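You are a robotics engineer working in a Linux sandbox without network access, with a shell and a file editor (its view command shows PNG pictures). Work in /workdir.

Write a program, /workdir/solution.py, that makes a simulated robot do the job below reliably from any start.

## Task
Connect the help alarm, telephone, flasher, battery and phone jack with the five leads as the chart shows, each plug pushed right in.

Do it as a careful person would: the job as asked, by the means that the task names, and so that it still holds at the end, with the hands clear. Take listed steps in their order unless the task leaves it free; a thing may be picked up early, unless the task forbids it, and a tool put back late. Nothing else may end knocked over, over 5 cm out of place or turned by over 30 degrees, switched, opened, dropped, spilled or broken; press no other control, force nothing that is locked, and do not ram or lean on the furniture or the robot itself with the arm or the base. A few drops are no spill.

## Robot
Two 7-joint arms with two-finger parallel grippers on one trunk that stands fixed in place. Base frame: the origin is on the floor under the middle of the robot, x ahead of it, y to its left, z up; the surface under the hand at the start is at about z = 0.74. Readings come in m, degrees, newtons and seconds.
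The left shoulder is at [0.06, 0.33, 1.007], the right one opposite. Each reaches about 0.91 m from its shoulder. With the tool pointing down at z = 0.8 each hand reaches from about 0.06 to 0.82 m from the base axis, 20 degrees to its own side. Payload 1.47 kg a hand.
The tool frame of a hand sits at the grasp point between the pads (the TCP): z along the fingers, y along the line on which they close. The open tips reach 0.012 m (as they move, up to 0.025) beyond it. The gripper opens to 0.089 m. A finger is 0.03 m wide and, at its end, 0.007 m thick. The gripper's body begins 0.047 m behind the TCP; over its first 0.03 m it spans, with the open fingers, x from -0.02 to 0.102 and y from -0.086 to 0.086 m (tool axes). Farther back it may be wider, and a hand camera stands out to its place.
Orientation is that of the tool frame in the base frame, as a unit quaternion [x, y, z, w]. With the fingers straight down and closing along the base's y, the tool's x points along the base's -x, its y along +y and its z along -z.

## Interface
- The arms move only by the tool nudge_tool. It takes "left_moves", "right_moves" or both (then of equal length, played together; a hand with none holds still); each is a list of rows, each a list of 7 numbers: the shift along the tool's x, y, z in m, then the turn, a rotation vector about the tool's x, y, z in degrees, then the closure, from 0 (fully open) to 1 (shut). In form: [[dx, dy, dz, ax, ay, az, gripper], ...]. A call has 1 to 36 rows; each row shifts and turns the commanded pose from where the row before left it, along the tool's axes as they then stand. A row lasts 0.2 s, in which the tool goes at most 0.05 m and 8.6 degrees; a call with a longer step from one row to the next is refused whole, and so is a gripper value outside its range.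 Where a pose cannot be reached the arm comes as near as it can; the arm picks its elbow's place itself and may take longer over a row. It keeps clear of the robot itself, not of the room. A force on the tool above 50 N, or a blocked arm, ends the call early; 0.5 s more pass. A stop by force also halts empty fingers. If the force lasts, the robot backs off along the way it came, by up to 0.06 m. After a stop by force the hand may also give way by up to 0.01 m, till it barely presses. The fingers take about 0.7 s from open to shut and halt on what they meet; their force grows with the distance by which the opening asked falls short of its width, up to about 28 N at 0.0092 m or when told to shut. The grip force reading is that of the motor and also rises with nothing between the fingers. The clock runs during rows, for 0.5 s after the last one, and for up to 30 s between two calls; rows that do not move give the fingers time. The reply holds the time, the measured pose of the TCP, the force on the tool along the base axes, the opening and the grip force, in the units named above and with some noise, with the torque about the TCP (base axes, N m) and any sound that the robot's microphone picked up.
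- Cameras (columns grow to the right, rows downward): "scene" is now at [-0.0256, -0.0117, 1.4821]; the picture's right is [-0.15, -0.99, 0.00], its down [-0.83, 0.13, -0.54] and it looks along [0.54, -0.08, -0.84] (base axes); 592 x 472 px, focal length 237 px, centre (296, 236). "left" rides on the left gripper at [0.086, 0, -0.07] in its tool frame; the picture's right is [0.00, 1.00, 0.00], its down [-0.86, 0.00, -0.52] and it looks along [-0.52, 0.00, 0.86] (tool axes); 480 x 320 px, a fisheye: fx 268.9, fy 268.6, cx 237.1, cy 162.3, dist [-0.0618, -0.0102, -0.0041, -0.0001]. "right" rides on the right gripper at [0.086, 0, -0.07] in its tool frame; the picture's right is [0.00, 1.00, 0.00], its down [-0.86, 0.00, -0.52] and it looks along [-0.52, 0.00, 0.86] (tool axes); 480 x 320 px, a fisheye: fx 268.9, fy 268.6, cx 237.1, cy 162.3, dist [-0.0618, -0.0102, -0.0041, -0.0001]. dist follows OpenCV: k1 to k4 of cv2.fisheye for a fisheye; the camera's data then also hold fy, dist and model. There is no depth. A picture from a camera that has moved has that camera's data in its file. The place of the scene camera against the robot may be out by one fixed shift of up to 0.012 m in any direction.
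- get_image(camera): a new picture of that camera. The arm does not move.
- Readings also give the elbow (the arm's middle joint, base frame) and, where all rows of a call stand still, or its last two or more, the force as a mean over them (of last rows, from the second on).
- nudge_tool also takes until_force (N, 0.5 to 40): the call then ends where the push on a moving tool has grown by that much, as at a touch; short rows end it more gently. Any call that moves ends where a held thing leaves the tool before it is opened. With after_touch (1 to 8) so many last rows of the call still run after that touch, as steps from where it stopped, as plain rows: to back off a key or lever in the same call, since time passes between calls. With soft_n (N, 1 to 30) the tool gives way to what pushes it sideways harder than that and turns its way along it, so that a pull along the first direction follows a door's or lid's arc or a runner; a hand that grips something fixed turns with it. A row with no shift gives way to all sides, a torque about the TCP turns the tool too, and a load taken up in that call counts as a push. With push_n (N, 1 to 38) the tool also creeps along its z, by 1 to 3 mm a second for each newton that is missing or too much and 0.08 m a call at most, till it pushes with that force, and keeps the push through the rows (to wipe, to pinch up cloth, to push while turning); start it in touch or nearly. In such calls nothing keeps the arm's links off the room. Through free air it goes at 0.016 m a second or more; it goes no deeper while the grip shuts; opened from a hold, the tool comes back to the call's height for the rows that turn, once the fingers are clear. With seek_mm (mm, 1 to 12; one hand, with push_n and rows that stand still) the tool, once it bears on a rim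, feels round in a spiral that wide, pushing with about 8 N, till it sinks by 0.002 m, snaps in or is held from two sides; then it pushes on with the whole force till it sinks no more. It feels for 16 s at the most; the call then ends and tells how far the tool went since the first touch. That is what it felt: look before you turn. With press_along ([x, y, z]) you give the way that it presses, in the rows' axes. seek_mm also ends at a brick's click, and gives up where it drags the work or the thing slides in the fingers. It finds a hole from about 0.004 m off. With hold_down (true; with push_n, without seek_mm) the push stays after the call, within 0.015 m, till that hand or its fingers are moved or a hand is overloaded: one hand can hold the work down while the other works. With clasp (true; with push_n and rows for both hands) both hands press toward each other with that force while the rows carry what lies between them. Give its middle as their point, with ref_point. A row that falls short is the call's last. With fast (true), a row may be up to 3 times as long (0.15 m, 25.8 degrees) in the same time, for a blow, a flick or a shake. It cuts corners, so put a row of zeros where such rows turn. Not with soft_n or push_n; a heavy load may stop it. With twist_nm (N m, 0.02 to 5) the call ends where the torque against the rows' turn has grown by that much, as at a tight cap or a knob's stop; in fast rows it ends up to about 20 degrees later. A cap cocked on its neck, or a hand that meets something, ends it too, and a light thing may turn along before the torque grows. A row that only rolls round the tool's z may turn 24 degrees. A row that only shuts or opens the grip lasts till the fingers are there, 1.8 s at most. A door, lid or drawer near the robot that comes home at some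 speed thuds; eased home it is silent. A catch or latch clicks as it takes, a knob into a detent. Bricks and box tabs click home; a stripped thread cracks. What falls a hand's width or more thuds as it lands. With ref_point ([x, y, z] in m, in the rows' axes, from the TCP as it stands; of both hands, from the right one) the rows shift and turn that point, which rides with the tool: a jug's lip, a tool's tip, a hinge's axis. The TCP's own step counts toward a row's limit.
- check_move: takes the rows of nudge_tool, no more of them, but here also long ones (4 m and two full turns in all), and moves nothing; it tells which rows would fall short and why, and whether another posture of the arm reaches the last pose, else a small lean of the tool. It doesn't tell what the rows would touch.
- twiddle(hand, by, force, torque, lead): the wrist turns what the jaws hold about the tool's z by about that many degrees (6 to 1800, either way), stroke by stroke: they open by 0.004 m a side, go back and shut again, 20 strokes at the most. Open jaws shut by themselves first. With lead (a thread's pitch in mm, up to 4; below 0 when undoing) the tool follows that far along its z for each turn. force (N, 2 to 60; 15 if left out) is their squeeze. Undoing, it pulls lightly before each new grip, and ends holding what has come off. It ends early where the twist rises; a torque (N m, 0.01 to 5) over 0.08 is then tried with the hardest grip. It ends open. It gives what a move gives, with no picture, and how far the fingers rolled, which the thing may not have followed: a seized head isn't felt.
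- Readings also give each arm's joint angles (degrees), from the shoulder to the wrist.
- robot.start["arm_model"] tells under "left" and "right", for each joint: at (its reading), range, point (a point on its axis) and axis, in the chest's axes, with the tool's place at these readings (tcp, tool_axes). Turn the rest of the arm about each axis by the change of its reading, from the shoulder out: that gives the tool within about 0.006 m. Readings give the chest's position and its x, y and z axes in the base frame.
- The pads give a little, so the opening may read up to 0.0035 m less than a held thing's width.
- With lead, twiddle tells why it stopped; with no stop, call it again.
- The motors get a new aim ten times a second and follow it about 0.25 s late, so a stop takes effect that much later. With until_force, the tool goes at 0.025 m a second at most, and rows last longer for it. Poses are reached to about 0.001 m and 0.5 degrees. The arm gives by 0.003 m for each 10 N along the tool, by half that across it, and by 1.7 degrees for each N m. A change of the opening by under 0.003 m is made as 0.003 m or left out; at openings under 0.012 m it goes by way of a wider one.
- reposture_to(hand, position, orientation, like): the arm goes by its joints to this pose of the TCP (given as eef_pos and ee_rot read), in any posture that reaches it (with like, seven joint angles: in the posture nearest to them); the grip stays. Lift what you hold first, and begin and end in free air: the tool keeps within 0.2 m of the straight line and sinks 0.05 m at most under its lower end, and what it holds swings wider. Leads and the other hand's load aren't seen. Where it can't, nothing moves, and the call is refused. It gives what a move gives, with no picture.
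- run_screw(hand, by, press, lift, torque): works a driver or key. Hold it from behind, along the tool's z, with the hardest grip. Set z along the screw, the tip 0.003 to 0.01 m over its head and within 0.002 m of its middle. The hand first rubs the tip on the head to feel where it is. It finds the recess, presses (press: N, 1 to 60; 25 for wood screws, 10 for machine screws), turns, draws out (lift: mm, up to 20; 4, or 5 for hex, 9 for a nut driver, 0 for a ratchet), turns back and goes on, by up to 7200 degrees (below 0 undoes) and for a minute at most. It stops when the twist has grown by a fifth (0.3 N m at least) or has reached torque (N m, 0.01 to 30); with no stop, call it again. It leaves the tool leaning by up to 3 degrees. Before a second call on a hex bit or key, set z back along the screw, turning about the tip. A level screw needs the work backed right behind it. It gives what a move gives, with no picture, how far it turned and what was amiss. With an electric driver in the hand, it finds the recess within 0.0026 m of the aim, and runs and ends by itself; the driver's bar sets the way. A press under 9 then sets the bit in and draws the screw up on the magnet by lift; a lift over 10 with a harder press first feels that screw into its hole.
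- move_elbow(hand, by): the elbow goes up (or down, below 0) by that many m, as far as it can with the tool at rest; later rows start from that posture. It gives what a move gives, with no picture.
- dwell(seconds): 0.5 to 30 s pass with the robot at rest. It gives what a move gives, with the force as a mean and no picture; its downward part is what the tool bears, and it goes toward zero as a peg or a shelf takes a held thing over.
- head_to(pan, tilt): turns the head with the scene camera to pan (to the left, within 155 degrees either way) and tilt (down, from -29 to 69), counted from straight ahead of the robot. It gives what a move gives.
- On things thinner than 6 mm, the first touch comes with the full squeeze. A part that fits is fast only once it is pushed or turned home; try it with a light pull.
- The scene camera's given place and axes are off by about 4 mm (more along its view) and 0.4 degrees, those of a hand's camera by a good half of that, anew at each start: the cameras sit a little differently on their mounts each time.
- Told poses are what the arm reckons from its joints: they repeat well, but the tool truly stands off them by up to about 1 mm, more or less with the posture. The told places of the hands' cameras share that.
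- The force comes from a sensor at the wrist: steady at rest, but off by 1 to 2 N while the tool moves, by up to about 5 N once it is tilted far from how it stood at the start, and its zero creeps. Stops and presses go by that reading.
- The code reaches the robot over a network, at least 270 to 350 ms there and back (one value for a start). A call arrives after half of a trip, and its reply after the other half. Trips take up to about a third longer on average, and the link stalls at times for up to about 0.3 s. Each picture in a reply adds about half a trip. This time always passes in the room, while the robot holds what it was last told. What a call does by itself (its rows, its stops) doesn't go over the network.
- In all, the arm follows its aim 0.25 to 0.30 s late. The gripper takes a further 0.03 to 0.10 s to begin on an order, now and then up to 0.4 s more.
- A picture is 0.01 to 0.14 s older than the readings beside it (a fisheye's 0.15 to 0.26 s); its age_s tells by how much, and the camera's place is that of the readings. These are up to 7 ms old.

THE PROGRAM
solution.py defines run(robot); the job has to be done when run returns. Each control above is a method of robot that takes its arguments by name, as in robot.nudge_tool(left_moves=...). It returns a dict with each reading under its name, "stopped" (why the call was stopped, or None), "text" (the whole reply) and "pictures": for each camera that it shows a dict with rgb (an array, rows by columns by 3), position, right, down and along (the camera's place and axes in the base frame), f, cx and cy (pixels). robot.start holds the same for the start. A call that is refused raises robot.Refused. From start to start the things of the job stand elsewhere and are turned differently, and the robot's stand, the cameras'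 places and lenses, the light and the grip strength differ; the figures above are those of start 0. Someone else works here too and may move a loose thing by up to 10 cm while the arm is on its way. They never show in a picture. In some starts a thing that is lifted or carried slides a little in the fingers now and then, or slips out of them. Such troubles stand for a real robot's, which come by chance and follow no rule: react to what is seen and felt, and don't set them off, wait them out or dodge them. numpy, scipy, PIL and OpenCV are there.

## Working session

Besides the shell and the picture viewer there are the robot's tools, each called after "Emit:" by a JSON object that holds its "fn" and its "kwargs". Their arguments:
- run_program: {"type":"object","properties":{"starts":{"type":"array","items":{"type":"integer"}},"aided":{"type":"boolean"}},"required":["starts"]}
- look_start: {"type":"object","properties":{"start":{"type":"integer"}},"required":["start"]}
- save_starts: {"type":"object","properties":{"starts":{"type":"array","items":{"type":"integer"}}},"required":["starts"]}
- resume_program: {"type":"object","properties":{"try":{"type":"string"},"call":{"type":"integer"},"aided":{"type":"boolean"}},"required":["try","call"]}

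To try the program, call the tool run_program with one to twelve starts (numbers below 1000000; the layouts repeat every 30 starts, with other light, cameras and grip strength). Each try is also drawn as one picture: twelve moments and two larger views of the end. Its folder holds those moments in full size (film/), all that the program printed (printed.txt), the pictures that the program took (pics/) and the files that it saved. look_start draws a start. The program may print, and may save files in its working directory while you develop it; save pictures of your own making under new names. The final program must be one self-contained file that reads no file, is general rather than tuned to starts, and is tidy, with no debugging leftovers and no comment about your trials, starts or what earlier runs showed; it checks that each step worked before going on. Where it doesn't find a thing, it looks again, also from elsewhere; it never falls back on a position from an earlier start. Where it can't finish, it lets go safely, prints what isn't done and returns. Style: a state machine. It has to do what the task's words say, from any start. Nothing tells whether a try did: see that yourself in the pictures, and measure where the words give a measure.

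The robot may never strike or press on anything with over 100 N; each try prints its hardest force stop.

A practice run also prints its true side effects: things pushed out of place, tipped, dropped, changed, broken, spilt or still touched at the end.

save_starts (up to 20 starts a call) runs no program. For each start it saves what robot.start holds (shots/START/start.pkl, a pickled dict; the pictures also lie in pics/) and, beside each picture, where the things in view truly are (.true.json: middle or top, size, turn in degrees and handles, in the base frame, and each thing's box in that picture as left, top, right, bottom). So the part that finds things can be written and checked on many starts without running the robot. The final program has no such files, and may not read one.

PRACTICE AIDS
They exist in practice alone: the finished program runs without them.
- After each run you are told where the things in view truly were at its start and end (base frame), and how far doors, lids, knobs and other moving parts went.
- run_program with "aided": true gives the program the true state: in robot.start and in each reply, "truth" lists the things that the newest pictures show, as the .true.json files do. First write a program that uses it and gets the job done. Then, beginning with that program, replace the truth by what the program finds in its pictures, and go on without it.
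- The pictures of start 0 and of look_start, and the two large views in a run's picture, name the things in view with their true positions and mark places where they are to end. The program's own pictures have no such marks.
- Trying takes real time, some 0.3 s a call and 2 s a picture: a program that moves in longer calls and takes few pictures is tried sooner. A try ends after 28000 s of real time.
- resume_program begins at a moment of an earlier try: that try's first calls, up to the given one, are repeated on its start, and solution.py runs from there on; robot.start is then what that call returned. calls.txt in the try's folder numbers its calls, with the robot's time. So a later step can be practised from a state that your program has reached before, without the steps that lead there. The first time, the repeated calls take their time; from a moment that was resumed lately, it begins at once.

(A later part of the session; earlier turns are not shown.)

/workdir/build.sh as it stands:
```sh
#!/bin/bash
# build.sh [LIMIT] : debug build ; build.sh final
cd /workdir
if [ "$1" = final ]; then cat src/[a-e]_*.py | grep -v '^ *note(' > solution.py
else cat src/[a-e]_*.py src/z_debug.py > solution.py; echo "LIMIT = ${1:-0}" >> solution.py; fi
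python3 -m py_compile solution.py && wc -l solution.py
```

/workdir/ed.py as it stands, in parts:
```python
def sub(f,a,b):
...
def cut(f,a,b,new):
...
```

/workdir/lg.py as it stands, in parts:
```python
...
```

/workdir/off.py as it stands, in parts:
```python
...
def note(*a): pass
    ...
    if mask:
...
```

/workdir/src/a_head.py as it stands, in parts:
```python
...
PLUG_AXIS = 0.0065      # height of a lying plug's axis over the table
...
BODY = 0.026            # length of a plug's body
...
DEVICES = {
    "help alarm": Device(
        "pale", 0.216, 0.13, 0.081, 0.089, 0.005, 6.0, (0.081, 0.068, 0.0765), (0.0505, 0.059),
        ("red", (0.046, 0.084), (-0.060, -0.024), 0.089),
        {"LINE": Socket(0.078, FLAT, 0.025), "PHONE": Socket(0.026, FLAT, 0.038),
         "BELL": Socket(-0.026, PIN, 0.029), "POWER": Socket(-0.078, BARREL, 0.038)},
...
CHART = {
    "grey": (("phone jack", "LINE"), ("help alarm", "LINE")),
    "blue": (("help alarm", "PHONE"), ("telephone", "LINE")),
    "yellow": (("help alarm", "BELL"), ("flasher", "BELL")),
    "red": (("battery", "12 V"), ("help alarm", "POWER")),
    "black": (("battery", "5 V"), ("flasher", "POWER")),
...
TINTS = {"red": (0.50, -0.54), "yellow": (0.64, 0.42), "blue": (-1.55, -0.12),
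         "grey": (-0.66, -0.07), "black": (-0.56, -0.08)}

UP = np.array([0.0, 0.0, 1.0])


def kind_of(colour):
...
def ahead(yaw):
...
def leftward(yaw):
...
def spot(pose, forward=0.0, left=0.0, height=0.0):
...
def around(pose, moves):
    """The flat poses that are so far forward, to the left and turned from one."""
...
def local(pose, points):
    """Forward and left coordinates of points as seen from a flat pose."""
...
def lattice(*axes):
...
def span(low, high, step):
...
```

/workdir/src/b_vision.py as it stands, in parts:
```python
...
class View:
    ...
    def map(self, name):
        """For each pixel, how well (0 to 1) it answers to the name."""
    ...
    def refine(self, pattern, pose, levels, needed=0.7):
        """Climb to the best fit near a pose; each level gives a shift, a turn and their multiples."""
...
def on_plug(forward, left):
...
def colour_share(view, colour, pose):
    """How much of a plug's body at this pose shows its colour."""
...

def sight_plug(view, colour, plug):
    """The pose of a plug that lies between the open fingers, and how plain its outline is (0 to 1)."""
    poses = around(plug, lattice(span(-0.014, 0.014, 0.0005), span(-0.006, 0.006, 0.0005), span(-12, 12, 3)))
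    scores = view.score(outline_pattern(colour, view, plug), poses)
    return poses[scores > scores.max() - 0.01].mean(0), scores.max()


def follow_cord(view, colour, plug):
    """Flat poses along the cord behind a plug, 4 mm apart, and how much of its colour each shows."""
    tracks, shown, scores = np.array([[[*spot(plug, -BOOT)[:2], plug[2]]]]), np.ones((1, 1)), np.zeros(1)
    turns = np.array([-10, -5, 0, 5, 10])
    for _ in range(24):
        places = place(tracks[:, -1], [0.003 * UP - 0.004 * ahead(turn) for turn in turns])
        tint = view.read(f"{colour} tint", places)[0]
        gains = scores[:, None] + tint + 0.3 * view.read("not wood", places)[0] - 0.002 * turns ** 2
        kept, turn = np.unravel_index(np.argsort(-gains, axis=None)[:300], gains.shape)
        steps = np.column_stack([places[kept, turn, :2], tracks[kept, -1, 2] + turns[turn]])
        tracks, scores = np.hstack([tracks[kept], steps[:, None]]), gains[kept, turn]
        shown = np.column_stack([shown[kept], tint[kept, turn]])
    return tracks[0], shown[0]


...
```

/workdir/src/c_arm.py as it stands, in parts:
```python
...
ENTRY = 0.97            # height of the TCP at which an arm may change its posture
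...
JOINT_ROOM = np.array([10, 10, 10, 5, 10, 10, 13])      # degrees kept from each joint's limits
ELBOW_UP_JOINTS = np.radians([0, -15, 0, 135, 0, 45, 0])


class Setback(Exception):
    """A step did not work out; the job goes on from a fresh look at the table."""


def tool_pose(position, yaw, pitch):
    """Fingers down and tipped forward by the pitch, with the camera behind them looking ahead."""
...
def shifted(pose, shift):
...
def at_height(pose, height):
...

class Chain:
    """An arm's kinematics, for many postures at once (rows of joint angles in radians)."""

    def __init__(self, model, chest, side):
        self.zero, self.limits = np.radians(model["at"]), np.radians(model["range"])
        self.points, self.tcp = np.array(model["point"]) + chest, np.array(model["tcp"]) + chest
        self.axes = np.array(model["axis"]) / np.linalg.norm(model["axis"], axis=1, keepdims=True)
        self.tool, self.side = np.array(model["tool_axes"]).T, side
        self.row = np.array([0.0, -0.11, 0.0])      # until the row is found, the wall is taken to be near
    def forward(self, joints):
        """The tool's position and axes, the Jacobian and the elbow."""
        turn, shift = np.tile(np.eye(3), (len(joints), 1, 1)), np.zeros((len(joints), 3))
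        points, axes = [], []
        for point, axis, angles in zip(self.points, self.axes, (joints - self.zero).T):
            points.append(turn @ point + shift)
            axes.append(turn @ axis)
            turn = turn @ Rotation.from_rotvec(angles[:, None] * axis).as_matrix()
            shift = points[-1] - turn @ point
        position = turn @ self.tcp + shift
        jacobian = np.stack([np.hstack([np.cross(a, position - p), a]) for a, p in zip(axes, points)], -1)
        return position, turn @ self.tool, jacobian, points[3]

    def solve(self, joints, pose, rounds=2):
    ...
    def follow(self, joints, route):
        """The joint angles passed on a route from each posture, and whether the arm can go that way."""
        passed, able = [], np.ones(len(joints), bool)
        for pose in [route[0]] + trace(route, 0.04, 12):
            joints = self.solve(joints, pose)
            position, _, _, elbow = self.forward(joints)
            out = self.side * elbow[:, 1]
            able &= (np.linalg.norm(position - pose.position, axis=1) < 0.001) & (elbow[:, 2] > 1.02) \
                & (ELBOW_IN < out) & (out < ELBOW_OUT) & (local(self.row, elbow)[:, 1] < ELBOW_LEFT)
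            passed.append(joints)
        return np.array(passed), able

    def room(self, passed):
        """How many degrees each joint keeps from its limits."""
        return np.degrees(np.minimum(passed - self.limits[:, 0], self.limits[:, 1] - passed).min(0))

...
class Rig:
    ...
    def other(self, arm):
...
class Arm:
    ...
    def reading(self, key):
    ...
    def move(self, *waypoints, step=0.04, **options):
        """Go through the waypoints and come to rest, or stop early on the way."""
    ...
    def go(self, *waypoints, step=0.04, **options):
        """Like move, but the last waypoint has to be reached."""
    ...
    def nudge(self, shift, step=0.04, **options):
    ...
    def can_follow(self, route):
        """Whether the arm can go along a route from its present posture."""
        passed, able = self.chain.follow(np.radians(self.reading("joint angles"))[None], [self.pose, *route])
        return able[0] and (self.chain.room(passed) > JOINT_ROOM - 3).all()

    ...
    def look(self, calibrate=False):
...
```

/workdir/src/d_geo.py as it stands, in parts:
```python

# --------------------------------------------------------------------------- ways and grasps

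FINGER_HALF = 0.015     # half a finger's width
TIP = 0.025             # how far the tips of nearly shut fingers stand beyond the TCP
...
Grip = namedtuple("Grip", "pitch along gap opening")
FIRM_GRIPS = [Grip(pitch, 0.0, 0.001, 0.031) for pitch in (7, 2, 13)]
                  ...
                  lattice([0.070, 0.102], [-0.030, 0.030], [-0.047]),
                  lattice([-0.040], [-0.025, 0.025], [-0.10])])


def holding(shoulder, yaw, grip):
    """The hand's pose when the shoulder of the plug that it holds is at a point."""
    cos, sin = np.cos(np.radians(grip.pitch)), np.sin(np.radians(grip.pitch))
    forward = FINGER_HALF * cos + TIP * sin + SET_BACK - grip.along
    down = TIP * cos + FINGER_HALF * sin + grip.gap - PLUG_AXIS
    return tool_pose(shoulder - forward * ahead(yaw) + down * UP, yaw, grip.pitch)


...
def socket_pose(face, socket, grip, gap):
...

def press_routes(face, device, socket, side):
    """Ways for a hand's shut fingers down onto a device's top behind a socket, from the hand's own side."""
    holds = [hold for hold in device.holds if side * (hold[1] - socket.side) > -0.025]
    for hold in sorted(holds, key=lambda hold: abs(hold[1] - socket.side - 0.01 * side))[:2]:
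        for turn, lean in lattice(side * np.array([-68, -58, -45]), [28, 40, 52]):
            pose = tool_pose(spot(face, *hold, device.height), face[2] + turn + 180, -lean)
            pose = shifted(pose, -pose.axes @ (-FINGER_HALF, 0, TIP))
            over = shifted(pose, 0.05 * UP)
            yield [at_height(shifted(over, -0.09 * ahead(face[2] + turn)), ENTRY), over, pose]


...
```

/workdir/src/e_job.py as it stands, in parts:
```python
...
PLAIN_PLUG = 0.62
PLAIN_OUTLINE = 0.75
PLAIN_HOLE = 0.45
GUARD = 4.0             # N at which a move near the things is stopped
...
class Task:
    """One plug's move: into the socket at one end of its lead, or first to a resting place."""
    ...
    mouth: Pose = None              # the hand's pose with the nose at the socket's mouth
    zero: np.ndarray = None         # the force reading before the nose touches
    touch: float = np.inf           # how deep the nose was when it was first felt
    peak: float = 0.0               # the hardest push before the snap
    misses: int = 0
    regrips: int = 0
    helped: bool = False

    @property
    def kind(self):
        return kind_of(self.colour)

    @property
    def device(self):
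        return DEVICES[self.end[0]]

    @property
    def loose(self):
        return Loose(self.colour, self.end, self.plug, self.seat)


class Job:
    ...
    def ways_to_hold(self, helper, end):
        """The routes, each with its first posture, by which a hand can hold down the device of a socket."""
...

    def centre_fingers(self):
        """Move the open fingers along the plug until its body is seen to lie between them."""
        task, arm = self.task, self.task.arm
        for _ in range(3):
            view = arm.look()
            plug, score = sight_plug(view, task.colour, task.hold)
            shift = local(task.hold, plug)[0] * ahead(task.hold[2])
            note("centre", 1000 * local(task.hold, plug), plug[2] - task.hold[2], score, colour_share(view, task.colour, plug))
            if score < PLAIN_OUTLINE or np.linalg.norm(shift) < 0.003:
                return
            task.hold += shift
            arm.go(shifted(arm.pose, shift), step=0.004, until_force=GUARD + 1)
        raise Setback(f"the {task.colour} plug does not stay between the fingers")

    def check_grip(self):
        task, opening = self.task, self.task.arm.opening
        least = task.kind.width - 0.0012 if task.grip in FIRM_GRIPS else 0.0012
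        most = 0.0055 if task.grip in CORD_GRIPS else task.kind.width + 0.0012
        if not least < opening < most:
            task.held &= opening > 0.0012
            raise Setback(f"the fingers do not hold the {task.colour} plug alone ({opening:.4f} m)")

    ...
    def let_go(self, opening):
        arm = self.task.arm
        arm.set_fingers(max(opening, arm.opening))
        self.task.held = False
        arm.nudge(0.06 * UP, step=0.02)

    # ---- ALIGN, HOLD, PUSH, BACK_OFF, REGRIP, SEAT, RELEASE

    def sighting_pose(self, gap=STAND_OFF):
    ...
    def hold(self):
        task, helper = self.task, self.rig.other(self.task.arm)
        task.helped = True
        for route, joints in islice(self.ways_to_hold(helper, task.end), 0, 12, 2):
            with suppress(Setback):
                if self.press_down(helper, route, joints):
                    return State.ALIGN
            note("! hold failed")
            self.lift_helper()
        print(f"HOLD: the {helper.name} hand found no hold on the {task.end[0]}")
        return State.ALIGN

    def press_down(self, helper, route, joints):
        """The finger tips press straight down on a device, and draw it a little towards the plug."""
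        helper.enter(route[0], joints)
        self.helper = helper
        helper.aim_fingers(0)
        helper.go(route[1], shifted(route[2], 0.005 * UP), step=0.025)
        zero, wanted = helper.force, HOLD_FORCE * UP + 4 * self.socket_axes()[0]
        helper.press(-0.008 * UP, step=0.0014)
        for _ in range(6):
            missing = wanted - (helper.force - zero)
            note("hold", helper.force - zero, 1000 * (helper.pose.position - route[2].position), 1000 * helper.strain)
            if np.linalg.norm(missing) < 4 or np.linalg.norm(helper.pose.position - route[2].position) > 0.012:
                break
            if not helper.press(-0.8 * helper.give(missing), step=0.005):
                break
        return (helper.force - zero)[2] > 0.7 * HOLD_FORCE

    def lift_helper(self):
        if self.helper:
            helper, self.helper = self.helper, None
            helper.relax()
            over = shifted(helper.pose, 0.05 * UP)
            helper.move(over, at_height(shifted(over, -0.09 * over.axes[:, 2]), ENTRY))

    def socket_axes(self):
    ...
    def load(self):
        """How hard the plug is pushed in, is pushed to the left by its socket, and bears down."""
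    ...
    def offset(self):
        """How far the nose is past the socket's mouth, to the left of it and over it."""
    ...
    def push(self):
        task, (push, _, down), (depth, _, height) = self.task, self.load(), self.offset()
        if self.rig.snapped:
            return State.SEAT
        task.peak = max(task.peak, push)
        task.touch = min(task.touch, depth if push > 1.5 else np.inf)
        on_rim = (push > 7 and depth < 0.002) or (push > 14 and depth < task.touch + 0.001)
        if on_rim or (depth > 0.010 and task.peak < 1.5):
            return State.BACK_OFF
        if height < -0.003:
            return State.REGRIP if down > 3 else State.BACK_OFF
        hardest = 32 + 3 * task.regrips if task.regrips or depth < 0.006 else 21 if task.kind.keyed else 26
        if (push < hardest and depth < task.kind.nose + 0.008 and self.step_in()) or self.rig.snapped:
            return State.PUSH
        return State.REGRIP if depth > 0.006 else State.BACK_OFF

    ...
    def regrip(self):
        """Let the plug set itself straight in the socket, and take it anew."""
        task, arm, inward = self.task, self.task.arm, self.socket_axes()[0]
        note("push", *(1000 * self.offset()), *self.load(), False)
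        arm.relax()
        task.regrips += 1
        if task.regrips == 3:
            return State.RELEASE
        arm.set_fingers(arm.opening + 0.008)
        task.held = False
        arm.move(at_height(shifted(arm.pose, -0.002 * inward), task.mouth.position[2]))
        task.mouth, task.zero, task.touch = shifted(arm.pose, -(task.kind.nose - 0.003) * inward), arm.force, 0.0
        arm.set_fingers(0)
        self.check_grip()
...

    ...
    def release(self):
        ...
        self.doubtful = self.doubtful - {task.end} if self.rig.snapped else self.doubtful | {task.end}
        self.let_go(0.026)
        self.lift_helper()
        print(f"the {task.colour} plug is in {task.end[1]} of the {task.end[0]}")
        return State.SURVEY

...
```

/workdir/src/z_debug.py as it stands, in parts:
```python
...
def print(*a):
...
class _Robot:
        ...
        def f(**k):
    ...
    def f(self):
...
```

```bash
cd /workdir; cat ed.py; cat > e1.py <<'E'
from ed import *
cut(B,'def sight_plug(','def follow_cord(','''def sight_plug(view, colour, plug):
    """The pose of a plug that lies between the open fingers, and how plain its outline is (0 to 1)."""
    kind, pattern = kind_of(colour), []
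    for name, way in ((f"{colour} tint", -1), (f"not {colour} tint", 1)):
        out = way * span(0.0005, 0.002, 0.00075)
        flanks = on_plug(span(-0.010, 0.010, 0.005), np.outer([-1, 1], kind.width / 2 + out).ravel())
        heel = lattice(-BODY / 2 - 3 * out, [-0.0058, 0.0058], [0 if kind.keyed else 0.003])
        across = [-0.0066, 0.0066] if colour == "grey" else [-0.002, 0, 0.002]
        brow = lattice(BODY / 2 + 2.5 * out, across, [2 * PLUG_AXIS])
        pattern += [(name, flanks, 0.25), (name, heel, 0.125), (name, brow, 0.125)]
    poses = around(plug, lattice(span(-0.030, 0.016, 0.002), span(-0.010, 0.010, 0.001), span(-16, 16, 8)))
    pose, score = view.refine(pattern, poses[view.score(pattern, poses).argmax()], [(0.0006, 3, 2), (0.0003, 1.5, 2)])
    return np.array([*spot(pose, -SEEMS_AHEAD[colour])[:2], pose[2]]), score


''')
sub(A,'''         "grey": (-0.66, -0.07), "black": (-0.56, -0.08)}
''','''         "grey": (-0.66, -0.07), "black": (-0.56, -0.08)}
# Seen from close behind, a plug's tint seems to lie so far ahead of its body.
SEEMS_AHEAD = {"red": 0.0, "yellow": -0.0018, "blue": -0.0007, "grey": -0.0008, "black": 0.003}
''')
cut(E,'    def centre_fingers(','    def check_grip(','''    def centre_fingers(self):
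        """Follow the plug with the open fingers until its body is seen to lie between them."""
        task, arm = self.task, self.task.arm
        for _ in range(3):
            view = arm.look()
            plug, score = sight_plug(view, task.colour, task.hold)
            forward, left = local(task.hold, plug)
            note("centre", 1000 * local(task.hold, plug), plug[2] - task.hold[2], score, colour_share(view, task.colour, plug))
            if colour_share(view, task.colour, plug) < 0.4:
                break
            if max(abs(forward - 0.0005), abs(left) / 2) < (0.003 if score >= PLAIN_OUTLINE else 0.008):
                return
            aside = shifted(arm.pose, left * leftward(task.hold[2]))
            arm.go(aside, shifted(aside, forward * ahead(task.hold[2])), step=0.004, until_force=GUARD + 1)
            task.hold[:2] = plug[:2]
        raise Setback(f"the {task.colour} plug does not stay between the fingers")

''')
sub(E,'PLAIN_OUTLINE = 0.75','PLAIN_OUTLINE = 0.72')
sub(E,'''        arm.move(at_height(shifted(arm.pose, -0.002 * inward), task.mouth.position[2]))
''','''        back = np.clip(self.offset()[0] - (task.kind.nose - 0.003), 0.001, 0.007)
        arm.move(at_height(shifted(arm.pose, -back * inward), task.mouth.position[2] - 0.002))
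''')
cut(D,'def press_routes(','\n\n# ---------','''def hand_core(pose):
    """Points along the middle of a hand's body and wrist."""
    return pose.position + CORE @ pose.axes.T


def keep_apart(first, second):
    """Whether the parts of two arms that have these middles stay clear of each other."""
    return np.linalg.norm(first[:, None] - second, axis=2).min() > ARM_THICKNESS


def press_routes(face, device, socket, side):
    """Ways for a hand's shut fingers down onto a device's top behind a socket, from the hand's own side."""
    holds = [hold for hold in device.holds if side * (hold[1] - socket.side) > -0.025]
    plugging = hand_core(socket_pose(face, socket, FIRM_GRIPS[0], 0))
    for hold in sorted(holds, key=lambda hold: abs(hold[1] - socket.side - 0.01 * side))[:2]:
        for turn, lean in lattice(side * np.array([-68, -58, -80, -45]), [28, 40, 52]):
            pose = tool_pose(spot(face, *hold, device.height), face[2] + turn + 180, -lean)
            pose = shifted(pose, -pose.axes @ (-FINGER_HALF, 0, TIP))
            over = shifted(pose, 0.05 * UP)
            if keep_apart(hand_core(pose), plugging):
                yield [at_height(shifted(over, -0.13 * ahead(face[2] + turn)), ENTRY), over, pose]
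''')
sub(D,'''                  lattice([-0.040], [-0.025, 0.025], [-0.10])])
''','''                  lattice([-0.040], [-0.025, 0.025], [-0.10])])
CORE = np.vstack([lattice([0], [-0.02, 0.02], [-0.07, -0.10]), lattice([0], [0], span(-0.25, -0.10, 0.015))])
ARM_THICKNESS = 0.086
''')
E
python e1.py && sed -n '/def press_routes/,/the order of the plugs/p' src/d_geo.py | tail -6; time python st12.py
```

```text
def sub(f,a,b):
    s=open(f).read(); assert s.count(a)==1,(f,a,s.count(a)); open(f,'w').write(s.replace(a,b))
def cut(f,a,b,new):
    s=open(f).read(); assert s.count(a)==1,(f,a,s.count(a)); i=s.index(a); j=s.index(b,i) if b else len(s); open(f,'w').write(s[:i]+new+s[j:])
A,B,C,D,E,Z=['/workdir/src/'+x+'.py' for x in ('a_head','b_vision','c_arm','d_geo','e_job','z_debug')]
            over = shifted(pose, 0.05 * UP)
            if keep_apart(hand_core(pose), plugging):
                yield [at_height(shifted(over, -0.13 * ahead(face[2] + turn)), ENTRY), over, pose]


# --------------------------------------------------------------------------- the order of the plugs
1 00000000 00000000 gLI:L k5 :R r12:R rPO:R kPO:R yBE:R yBE:R bPH:L gLI:L(2,0)> bLI:L  9s
2  00000000 gLI:L yBE:R k5 :R r12:R rPO:R bPH:L(2,0) bLI:L gLI:L kPO:R yBE:R  2s
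3  00000000 gLI:L yBE:R kPO:R k5 :R r12:R rPO:R yBE:R bPH:L bLI:L gLI:L  2s
4  00000000 yBE:R gLI:L kPO:R r12:R yBE:R k5 :R rPO:R bPH:L bLI:L> gLI:L  17s
5  00000000 gLI:L yBE:R r12:R yBE:R kPO:R k5 :R rPO:R bPH:L bLI:L gLI:L(2,0)  2s
6  00000000 bLI:L yBE:R(2,0) kPO:R k5 :R r12:R rPO:R bPH:L gLI:L gLI:L yBE:R  2s
11  00000000 yBE:R kPO:R k5 :R r12:R yBE:L rPO:L gLI:L bPH:L gLI:L(2,0) bLI:L  2s
19  00000000 yBE:R k5 :R kPO:R r12:R yBE:R rPO:R gLI:L gLI:L bPH:L bLI:L  2s
21  00000000 k5 :R r12:L(13,0) rPO:R gLI:L yBE:R yBE:R kPO:R bPH:L(13,0) bLI:L gLI:L 12l  3s
26  00000000 yBE:R kPO:R k5 :R gLI:R(2,0)> bLI:L gLI:L r12:R rPO:L bPH:L yBE:R  4s
27  00000000 yBE:R kPO:R k5 :R r12:R gLI:L rPO:L yBE:R bPH:L> bLI:L(2,0) gLI:L  4s
28  00000000 gLI:L r12:R yBE:R kPO:R(13,0) k5 :R rPO:R yBE:R(0,-48)> bPH:L bLI:L gLI:L 5 r POr  5s
real	0m59.018s
user	0m57.588s
sys	0m0.584s
```

```bash
cd /workdir; cat > e2.py <<'E'
from ed import *
cut(D,'def hand_core(','def press_routes(','')
cut(D,'CORE = np.vstack','\n\ndef holding','')
sub(C,'''ELBOW_UP_JOINTS = np.radians([0, -15, 0, 135, 0, 45, 0])
''','''ELBOW_UP_JOINTS = np.radians([0, -15, 0, 135, 0, 45, 0])

# The middle of the gripper's body and of the wrist in the tool frame, and how far apart those of two arms stay.
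CORE = np.vstack([lattice([0], [-0.02, 0.02], [-0.07, -0.10]), lattice([0], [0], span(-0.25, -0.10, 0.015))])
CORES_APART = 0.086
''')
sub(C,'''class Chain:''','''def hand_core(pose):
    return pose.position + CORE @ pose.axes.T


def keep_apart(first, second):
    """Whether two arms stay clear of each other, given points along their middles."""
    return np.linalg.norm(first[:, None] - second, axis=2).min() > CORES_APART


class Chain:''')
sub(C,'''the Jacobian and the elbow."""''','''the Jacobian and the places of the joints."""''')
sub(C,'jacobian, points[3]\n','jacobian, points\n')
sub(C,'''            position, _, _, elbow = self.forward(joints)
            out = self.side * elbow[:, 1]
''','''            position, _, _, points = self.forward(joints)
            elbow, out = points[ELBOW], self.side * points[ELBOW][:, 1]
''')
sub(C,'ELBOW_UP_JOINTS = np','ELBOW, WRIST = 3, 5     # among the joints\nELBOW_UP_JOINTS = np')
sub(C,'''    def room(self, passed):''','''    def swept(self, joints, route):
        """Points that the middles of the hand and the forearm pass on a route from a posture."""
        position, axes, _, points = self.forward(self.follow(joints[None], route)[0][:, 0])
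        return np.vstack([*np.linspace(points[ELBOW], points[WRIST], 16), *map(hand_core, map(Pose, position, axes))])

    def room(self, passed):''')
sub(C,'''    @property
    def opening(self):''','''    @property
    def joints(self):
        return np.radians(self.reading("joint angles"))

    @property
    def opening(self):''')
sub(C,'self.chain.follow(np.radians(self.reading("joint angles"))[None], [self.pose','self.chain.follow(self.joints[None], [self.pose')
sub(E,'''        for route, joints in islice(self.ways_to_hold(helper, task.end), 0, 12, 2):
''','''        plugging = task.arm.chain.swept(task.arm.joints, [task.arm.pose, self.sighting_pose(0)])
        ways = ((route, joints) for route, joints in self.ways_to_hold(helper, task.end)
                if keep_apart(plugging, helper.chain.swept(joints, route)))
        for route, joints in islice(ways, 6):
''')
sub(E,'''            helper.move(over, at_height(shifted(over, -0.09 * over.axes[:, 2]), ENTRY))
''','''            helper.move(over, at_height(shifted(over, -0.16 * over.axes[:, 2]), ENTRY), step=0.02)
''')
sub(E,'''        self.task.held = False
        arm.nudge(0.06 * UP, step=0.02)
''','''        self.task.held = False
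        self.lift_helper()
        arm.nudge(0.06 * UP, step=0.02)
''')
sub(E,'''        self.let_go(0.026)
        self.lift_helper()
''','''        self.let_go(0.026)
''')
sub(E,'shifted(route[2], 0.005 * UP), step=0.025)','shifted(route[2], 0.005 * UP), step=0.02)')
E
python e2.py && sed -n '20,30p' src/d_geo.py; python nt.py 14 34 88 132 | cut -c1-200;  python nt.py 14 34 280 300 | cut -c1-200; python nt.py 14 34 430 580 | cut -c1-200
```

```text
# body and so far open, and shove the cord off on their way to it.
LANDINGS = [(along / 1000, 0.031) for along in (0, 7, -7, 13, 19, 26, -14, 34, 44, -20)] \
    + [(0.038, 0.019), (0.054, 0.0), (-0.027, 0.017)]
NOTCH = Grip(0, -0.012, 0.0, 0.002)     # a cord that lies here, behind the body, cannot be shoved forward

# Corners of the fingers, the gripper's body, the camera and the wrist in the tool frame.
HAND = np.vstack([lattice([-0.015, 0.015], [-0.026, 0.026], [TIP, -0.01]),
                  lattice([-0.020, 0.040], [-0.056, 0, 0.056], [-0.047]),
                  lattice([0.070, 0.102], [-0.030, 0.030], [-0.047]),
                  lattice([-0.040], [-0.025, 0.025], [-0.10])])

  92 order [[black fla 3.34] [blue hel 3.55] [yellow hel 3.69] [grey pho 3.89] [red bat 4.63] [blue tel 4.67] [black bat 4.76] [red hel 5.48]]
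HOVER call 92 t 176 real 380 black [flasher POWER] right [ 0.457 -0.119 22.4  ] None [7 0.0000 0.0010 0.0310] 0.66 [ -74.   32.  113.  127.  -36.   64. -146.]
  96 hover [ 0.0009 -0.0006  1.7   ]
  96 landings [276 223 278 174 108 36 224 1 0 163 0 0 182]
LAND call 96 t 189 real 397
  98 land [7 0.0340 0.0010 0.0310] 0.0008
  100 centre [-4. -6.] 12.00 0.62 0.49
  101 grip 0.0129 0.0002
  105 align [ 0.0032 -0.0012  0.    ] 0.90 [0 0.0000]
  107 align [0.0001 0.0001 0.    ] 0.94 [0 0.0000]
    push -4.2:-0,-0,-0 | 2.9:0,-0,-0 | 3.9:0,-0,-0 | 7.5:0,-0,-0
BACK_OFF call 112 t 232 real 580
    push 10.3:0,-0,-0
  114 PRINT BACK_OFF: the black plug did not find its socket
RECOVER call 114 t 236 real 594
SURVEY call 119 t 253 real 655
  127 order [[red bat 3.38] [black bat 3.55] [blue hel 3.61] [black fla 4.00] [grey pho 4.03] [yellow hel 4.45] [blue tel 4.72] [red hel 7.07]]
HOVER call 127 t 263 real 678 red [battery 12 V] right [  0.527  -0.053 -10.1  ] None [7 0.0000 0.0010 0.0310] 0.0015 [  13.    9.   22.  107.  -10.   59. -131.]
  131 hover [ 0.0025 -0.0012 -0.9   ]
  131 landings [0 0 0 0 0 0 0 0 0 0 0 0 0]
LAND call 131 t 275 real 692
  280 order [[yellow hel 2.05] [grey pho 2.53] [blue hel 2.82] [red hel 2.86] [blue tel 3.33]]
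HOVER call 280 t 567 real 1502 yellow [help alarm BELL] left [ 0.4448 -0.1418 86.3   ] None [7 0.0000 0.0010 0.0310] 0.12 [ 56.  35.  -4.  67.  -2.  83. -41.]
  285 hover [0.0009 0.0037 0.    ]
  285 landings [58 160 31 195 246 290 13 278 157 3 129 0 1]
LAND call 285 t 582 real 1523
  287 land [7 0.0540 0.0010 0.0000] -0.0000
  290 centre [-12.5     -4.3375] 5.93 0.54 0.0000
  291 grip 0.0037 0.0005
  291 PRINT PICK: the fingers do not hold the yellow plug alone (0.0037 m)
RECOVER call 291 t 601 real 1576
SURVEY call 293 t 604 real 1586
  433 order [[blue tel 1.02] [grey pho 1.32]]
HOVER call 433 t 904 real 2457 blue [telephone LINE] left [ 0.578   0.3607 61.2   ] None [7 0.0000 0.0010 0.0310] 0.17 [  -6.    6.    7.  110.   -8.   61. -115.]
  437 hover [-0.0006  0.0002  2.5   ]
  437 landings [0 0 0 0 0 0 0 0 0 0 0 0 0]
LAND call 437 t 916 real 2473
  439 land [7 0.0000 0.0010 0.0310] -0.0003
  440 centre [-3.7    -0.0333] 0.0000 0.78 1.00
  442 centre [ 0.6522 -0.3043] 0.0000 0.81 1.00
  443 grip 0.0152 -0.0001
  447 align [ 0.     -0.0005  0.    ] 0.87 [0 0.0000]
    push -3.1:0,0,0 | -0.0:4,1,1 | 1.4:5,1,1 | 3.3:5,0,0 | 4.4:10,2,4 | 7.5:12,2,6 | 10.1:15,3,10* | 10.2:20,4,13*
  458 PRINT the blue plug is in LINE of the telephone
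SURVEY call 458 t 959 real 2621
  466 order [[grey pho 0.0214]]
HOVER call 466 t 969 real 2642 grey [phone jack LINE] left [ 0.5411  0.2017 10.9   ] None [7 0.0000 0.0010 0.0310] 1.04 [ -61.   56.  104.  114.  -60.   84. -112.]
  470 hover [0.0016 0.0003 1.8   ]
  470 landings [175 130 225 122 127 143 269 204 274 298 239 112 427]
DETOUR call 470 t 982 real 2661
HOVER call 470 t 982 real 2661 grey [phone jack LINE] left [ 0.5426  0.2019 12.7   ] [ 0.6031  0.3205 -7.72  ] [0 -0.0250 0.0035 0.0180] 0.77 [ -63.   44.   99.  113.  -44.   80. -118.]
  475 hover [-0.0016 -0.0003  1.    ]
  475 holds [[-0.0880 0] [-0.0720 14] [-0.0600 80] [-0.0480 190] [-0.0360 294] [-0.0250 328]]
LAND call 475 t 992 real 2677
  477 land [0 -0.0880 0.0008 0.0180] 0.0009
  478 grip 0.0022 0.0009
LAY call 480 t 1018 real 2802
SURVEY call 484 t 1027 real 2860
  492 order [[grey pho 0.0084]]
HOVER call 492 t 1039 real 2885 grey [phone jack LINE] left [ 0.6038  0.3195 15.    ] None [7 0.0000 0.0010 0.0310] 0.95 [ -67.   51.   95.  105.  -57.   80. -127.]
  496 hover [ 0.0023 -0.0009 -2.3   ]
  496 landings [0 4 0 4 4 4 0 4 0 0 0 0 0]
LAND call 496 t 1051 real 2904
  498 land [7 0.0000 0.0010 0.0310] 0.0007
  499 centre [-5.5  1.5] 6.00 0.78 1.00
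  501 centre [-1.25   0.375] 3.00 0.80 1.00
  502 grip 0.0152 0.0001
  506 align [ 0.0026 -0.0008  0.    ] 0.88 [0 0.0000]
    push -4.1:4,1,1 | -3.0:5,-0,1 | -0.9:5,1,1
BACK_OFF call 510 t 1081 real 3019
    push -0.0:9,-0,2
  513 align [0.0002 0.0001 0.    ] 0.51 [1 0.0174]
    push -4.5:3,-0,-0 | -3.3:5,-0,0 | -1.3:5,-1,-0
BACK_OFF call 517 t 1091 real 3060
    push -0.4:10,0,2
  520 align [0.0008 0.     0.    ] 0.64 [1 0.0013]
BACK_OFF call 521 t 1098 real 3086
    push -7.2:15,0,6
  523 align [-0.0001 -0.      0.    ] 0.68 [0 0.0000]
  525 align [-0.0005  0.0001  0.    ] 0.79 [1 0.0097]
BACK_OFF call 526 t 1104 real 3116
    push -7.5:11,0,2
  528 align [-0.0003  0.0007  0.    ] 0.57 [1 0.0242]
  530 align [-0.0009 -0.0009  0.    ] 0.86 [1 0.0040]
BACK_OFF call 531 t 1110 real 3143
    push -6.5:11,0,3
  532 PRINT BACK_OFF: the grey plug did not find its socket
RECOVER call 532 t 1112 real 3151
SURVEY call 537 t 1128 real 3227
  545 order [[grey pho 0.0131]]
HOVER call 545 t 1140 real 3253 grey [phone jack LINE] left [ 0.6045  0.2593 -7.3   ] None [7 0.0000 0.0010 0.0310] 0.71 [ 77.  39. -87. 106.  44.  70. 151.]
  549 hover [-0.0019 -0.0015 -2.2   ]
  549 landings [8 13 1 13 13 13 0 5 0 0 0 0 0]
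LAND call 549 t 1155 real 3277
  551 land [0 -0.0070 0.0010 0.0310] 0.0007
  553 centre [-6.5 -0.5] 0.0000 0.79 0.96
  555 centre [-0.    0.25] 1.50 0.81 0.88
  556 grip 0.0152 0.0008
  560 align [-0.0003 -0.0008  0.    ] 0.81 [-1 0.0005]
    push -3.2:1,-0,-0 | 1.2:5,-1,-1 | 1.7:6,-0,0 | 2.5:10,-2,2 | 3.6:13,-2,3 | 5.8:16,-2,2 | 7.2:16,-2,1* | 8.0:22,-3,3*
  571 PRINT the grey plug is in LINE of the phone jack
SURVEY call 571 t 1200 real 3441
  579 order []
FINISH call 579 t 1214 real 3470
  579 PRINT in doubt: the black plug did not snap into 5 V of the battery
```

```bash
cd /workdir; cat > e3.py <<'E'
from ed import *
sub(E,'on_rim = (push > 7 and depth < 0.002) or','on_rim = (push > 7 and depth < min(0.002, task.touch + 0.0025)) or')
E
python e3.py && sed -n '28,33p' src/d_geo.py && ./build.sh 0 && time python fake.py 2>&1 | tail -15 | cut -c1-200; nproc
```

```text
                  lattice([0.070, 0.102], [-0.030, 0.030], [-0.047]),
                  lattice([-0.040], [-0.025, 0.025], [-0.10])])


def holding(shoulder, yaw, grip):
    """The hand's pose when the shoulder of the plug that it holds is at a point."""
1827 solution.py
2475 PICK: the blue plug does not stay between the fingers
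2496 PICK: the blue plug does not stay between the fingers
2507 CHOOSE: no way is seen for the blue plug
2513 CHOOSE: no way is seen for the blue plug
2513 not done: the grey lead is not in LINE of the phone jack
2513 not done: the grey lead is not in LINE of the help alarm
2513 not done: the blue lead is not in PHONE of the help alarm
2513 not done: the blue lead is not in LINE of the telephone
2513 not done: the yellow lead is not in BELL of the help alarm
2513 not done: the yellow lead is not in BELL of the flasher
2513 not done: the red lead is not in 12 V of the battery
2513 not done: the red lead is not in POWER of the help alarm
2513 not done: the black lead is not in 5 V of the battery
2513 not done: the black lead is not in POWER of the flasher
0 2513 Counter({'hover': 155, 'survey': 110, 'choose': 110, 'land': 102, 'pick': 102, 'recover': 61, 'detour': 53, 'carry': 47, 'lay': 47, 'finish': 1})
2
real	6m7.292s
user	5m48.927s
sys	0m13.366s
```

```bash
cd /workdir; cat > ev10.py <<'E'
from off import *
import types
for s in (88,92,34):
    L,S=load(14,s); out=[]
    for n,i,sn in S:
        if n!='hold': continue
        J=Job(types.SimpleNamespace(start=L[0][2])); j=i-1
        while 'left_eef_pos' not in L[j][2]: j-=1
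        J.rig.readings=L[j][2]; J.faces=sn['faces']; J.row=J.rig.left.chain.row=J.rig.right.chain.row=sn['row']; t=sn['task']
        arm=getattr(J.rig,t['arm']); J.task=task=Task(t['colour'],t['end'],t['plug'],None,None,t['hold'],Grip(*t['grip']),arm,None,0); helper=J.rig.other(arm)
        t0=time.time()
        plugging = task.arm.chain.swept(task.arm.joints, [task.arm.pose, J.sighting_pose(0)])
        out.append(t['end'][1]+':'+t['arm'][0]+' '+','.join('%d'%(1000*np.linalg.norm(plugging[:,None]-helper.chain.swept(q,r),axis=2).min()) for r,q in islice(J.ways_to_hold(helper,task.end),7)))
    print(s,' | '.join(out))
E
python ev10.py; cp -r src bak/src_015
```

```text
88 LINE:l  | 12 V:r 99 | 5 V:r 125,113,99 | POWER:l  | BELL:l 103 | BELL:l 103 | PHONE:l 
92 LINE:l 100,93,90,95,105,102,103 | 5 V:r 111,106,104,107,98,93,116 | 12 V:r 111,103,99,104,94,115,112 | POWER:r 98,100,96,86,86,112,109 | BELL:r 107,106,109,103,98,97,114 | PHONE:l 105,103,104,101,95,93,111
34 LINE:l 93,90,95,102,103,75,105 | 12 V:r 99,94 | 5 V:r 93,125,113,113,103,99 | POWER:l 107,102,100,103,94,89,112 | BELL:l 122,125,130,116,116,118,129 | PHONE:l 105,103,104,101,95,93,111
```

```bash
cd /workdir; cat > ev11.py <<'E'
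from off import *
import types
for s in (88,34):
    L,S=load(14,s); sn=S[3][2]
    J=Job(types.SimpleNamespace(start=L[0][2]))
    for dx in (0,0.015,0.03):
        J.faces={k:v+(dx,0,0) for k,v in sn['faces'].items()}; J.row=J.rig.left.chain.row=J.rig.right.chain.row=sn['row']
        print(s,dx,J.faces['help alarm'],J.faces['battery'],[(e[1],[len(list(J.ways_to_hold(a,e))) for a in J.rig.arms]) for c in CHART for e in CHART[c] if DEVICES[e[0]].holds])
F=pickle.load(open('faces012.pkl','rb'))
from st10 import F
print(sorted((round(f['help alarm'][0],3),round(f['battery'][0],3),s%30) for s,f in F.items()))
E
python ev11.py 2>&1 | tail -8 | sed 's/np.float64//g'
```

```text
88 0 [ 0.7013  0.0479 16.62  ] [ 0.7221 -0.1429 13.32  ] [('LINE', [9, 2]), ('PHONE', [18, 0]), ('BELL', [23, 2]), ('12 V', [1, 7]), ('POWER', [17, 0]), ('5 V', [3, 0])]
88 0.015 [ 0.7163  0.0479 16.62  ] [ 0.7371 -0.1429 13.32  ] [('LINE', [9, 0]), ('PHONE', [18, 0]), ('BELL', [23, 1]), ('12 V', [0, 4]), ('POWER', [16, 0]), ('5 V', [2, 0])]
88 0.03 [ 0.7313  0.0479 16.62  ] [ 0.7521 -0.1429 13.32  ] [('LINE', [9, 0]), ('PHONE', [17, 0]), ('BELL', [22, 0]), ('12 V', [0, 3]), ('POWER', [13, 0]), ('5 V', [0, 0])]
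34 0 [ 0.6608  0.0054 -7.1   ] [ 0.6322 -0.1891 -4.92  ] [('LINE', [9, 17]), ('PHONE', [16, 18]), ('BELL', [21, 12]), ('12 V', [2, 23]), ('POWER', [16, 10]), ('5 V', [6, 9])]
34 0.015 [ 0.6758  0.0054 -7.1   ] [ 0.6472 -0.1891 -4.92  ] [('LINE', [8, 13]), ('PHONE', [13, 17]), ('BELL', [18, 12]), ('12 V', [1, 23]), ('POWER', [12, 10]), ('5 V', [4, 9])]
34 0.03 [ 0.6908  0.0054 -7.1   ] [ 0.6622 -0.1891 -4.92  ] [('LINE', [5, 11]), ('PHONE', [8, 14]), ('BELL', [13, 12]), ('12 V', [0, 23]), ('POWER', [9, 10]), ('5 V', [2, 9])]
[((0.513), (0.536), 2), ((0.514), (0.534), 2), ((0.55), (0.583), 1), ((0.558), (0.564), 11), ((0.572), (0.531), 26), ((0.58), (0.577), 6), ((0.59), (0.612), 27), ((0.644), (0.646), 5), ((0.646), (0.647), 5), ((0.66), (0.632), 4), ((0.666), (0.637), 3), ((0.667), (0.634), 3), ((0.675), (0.63), 19), ((0.683), (0.643), 21), ((0.702), (0.723), 28)]
```

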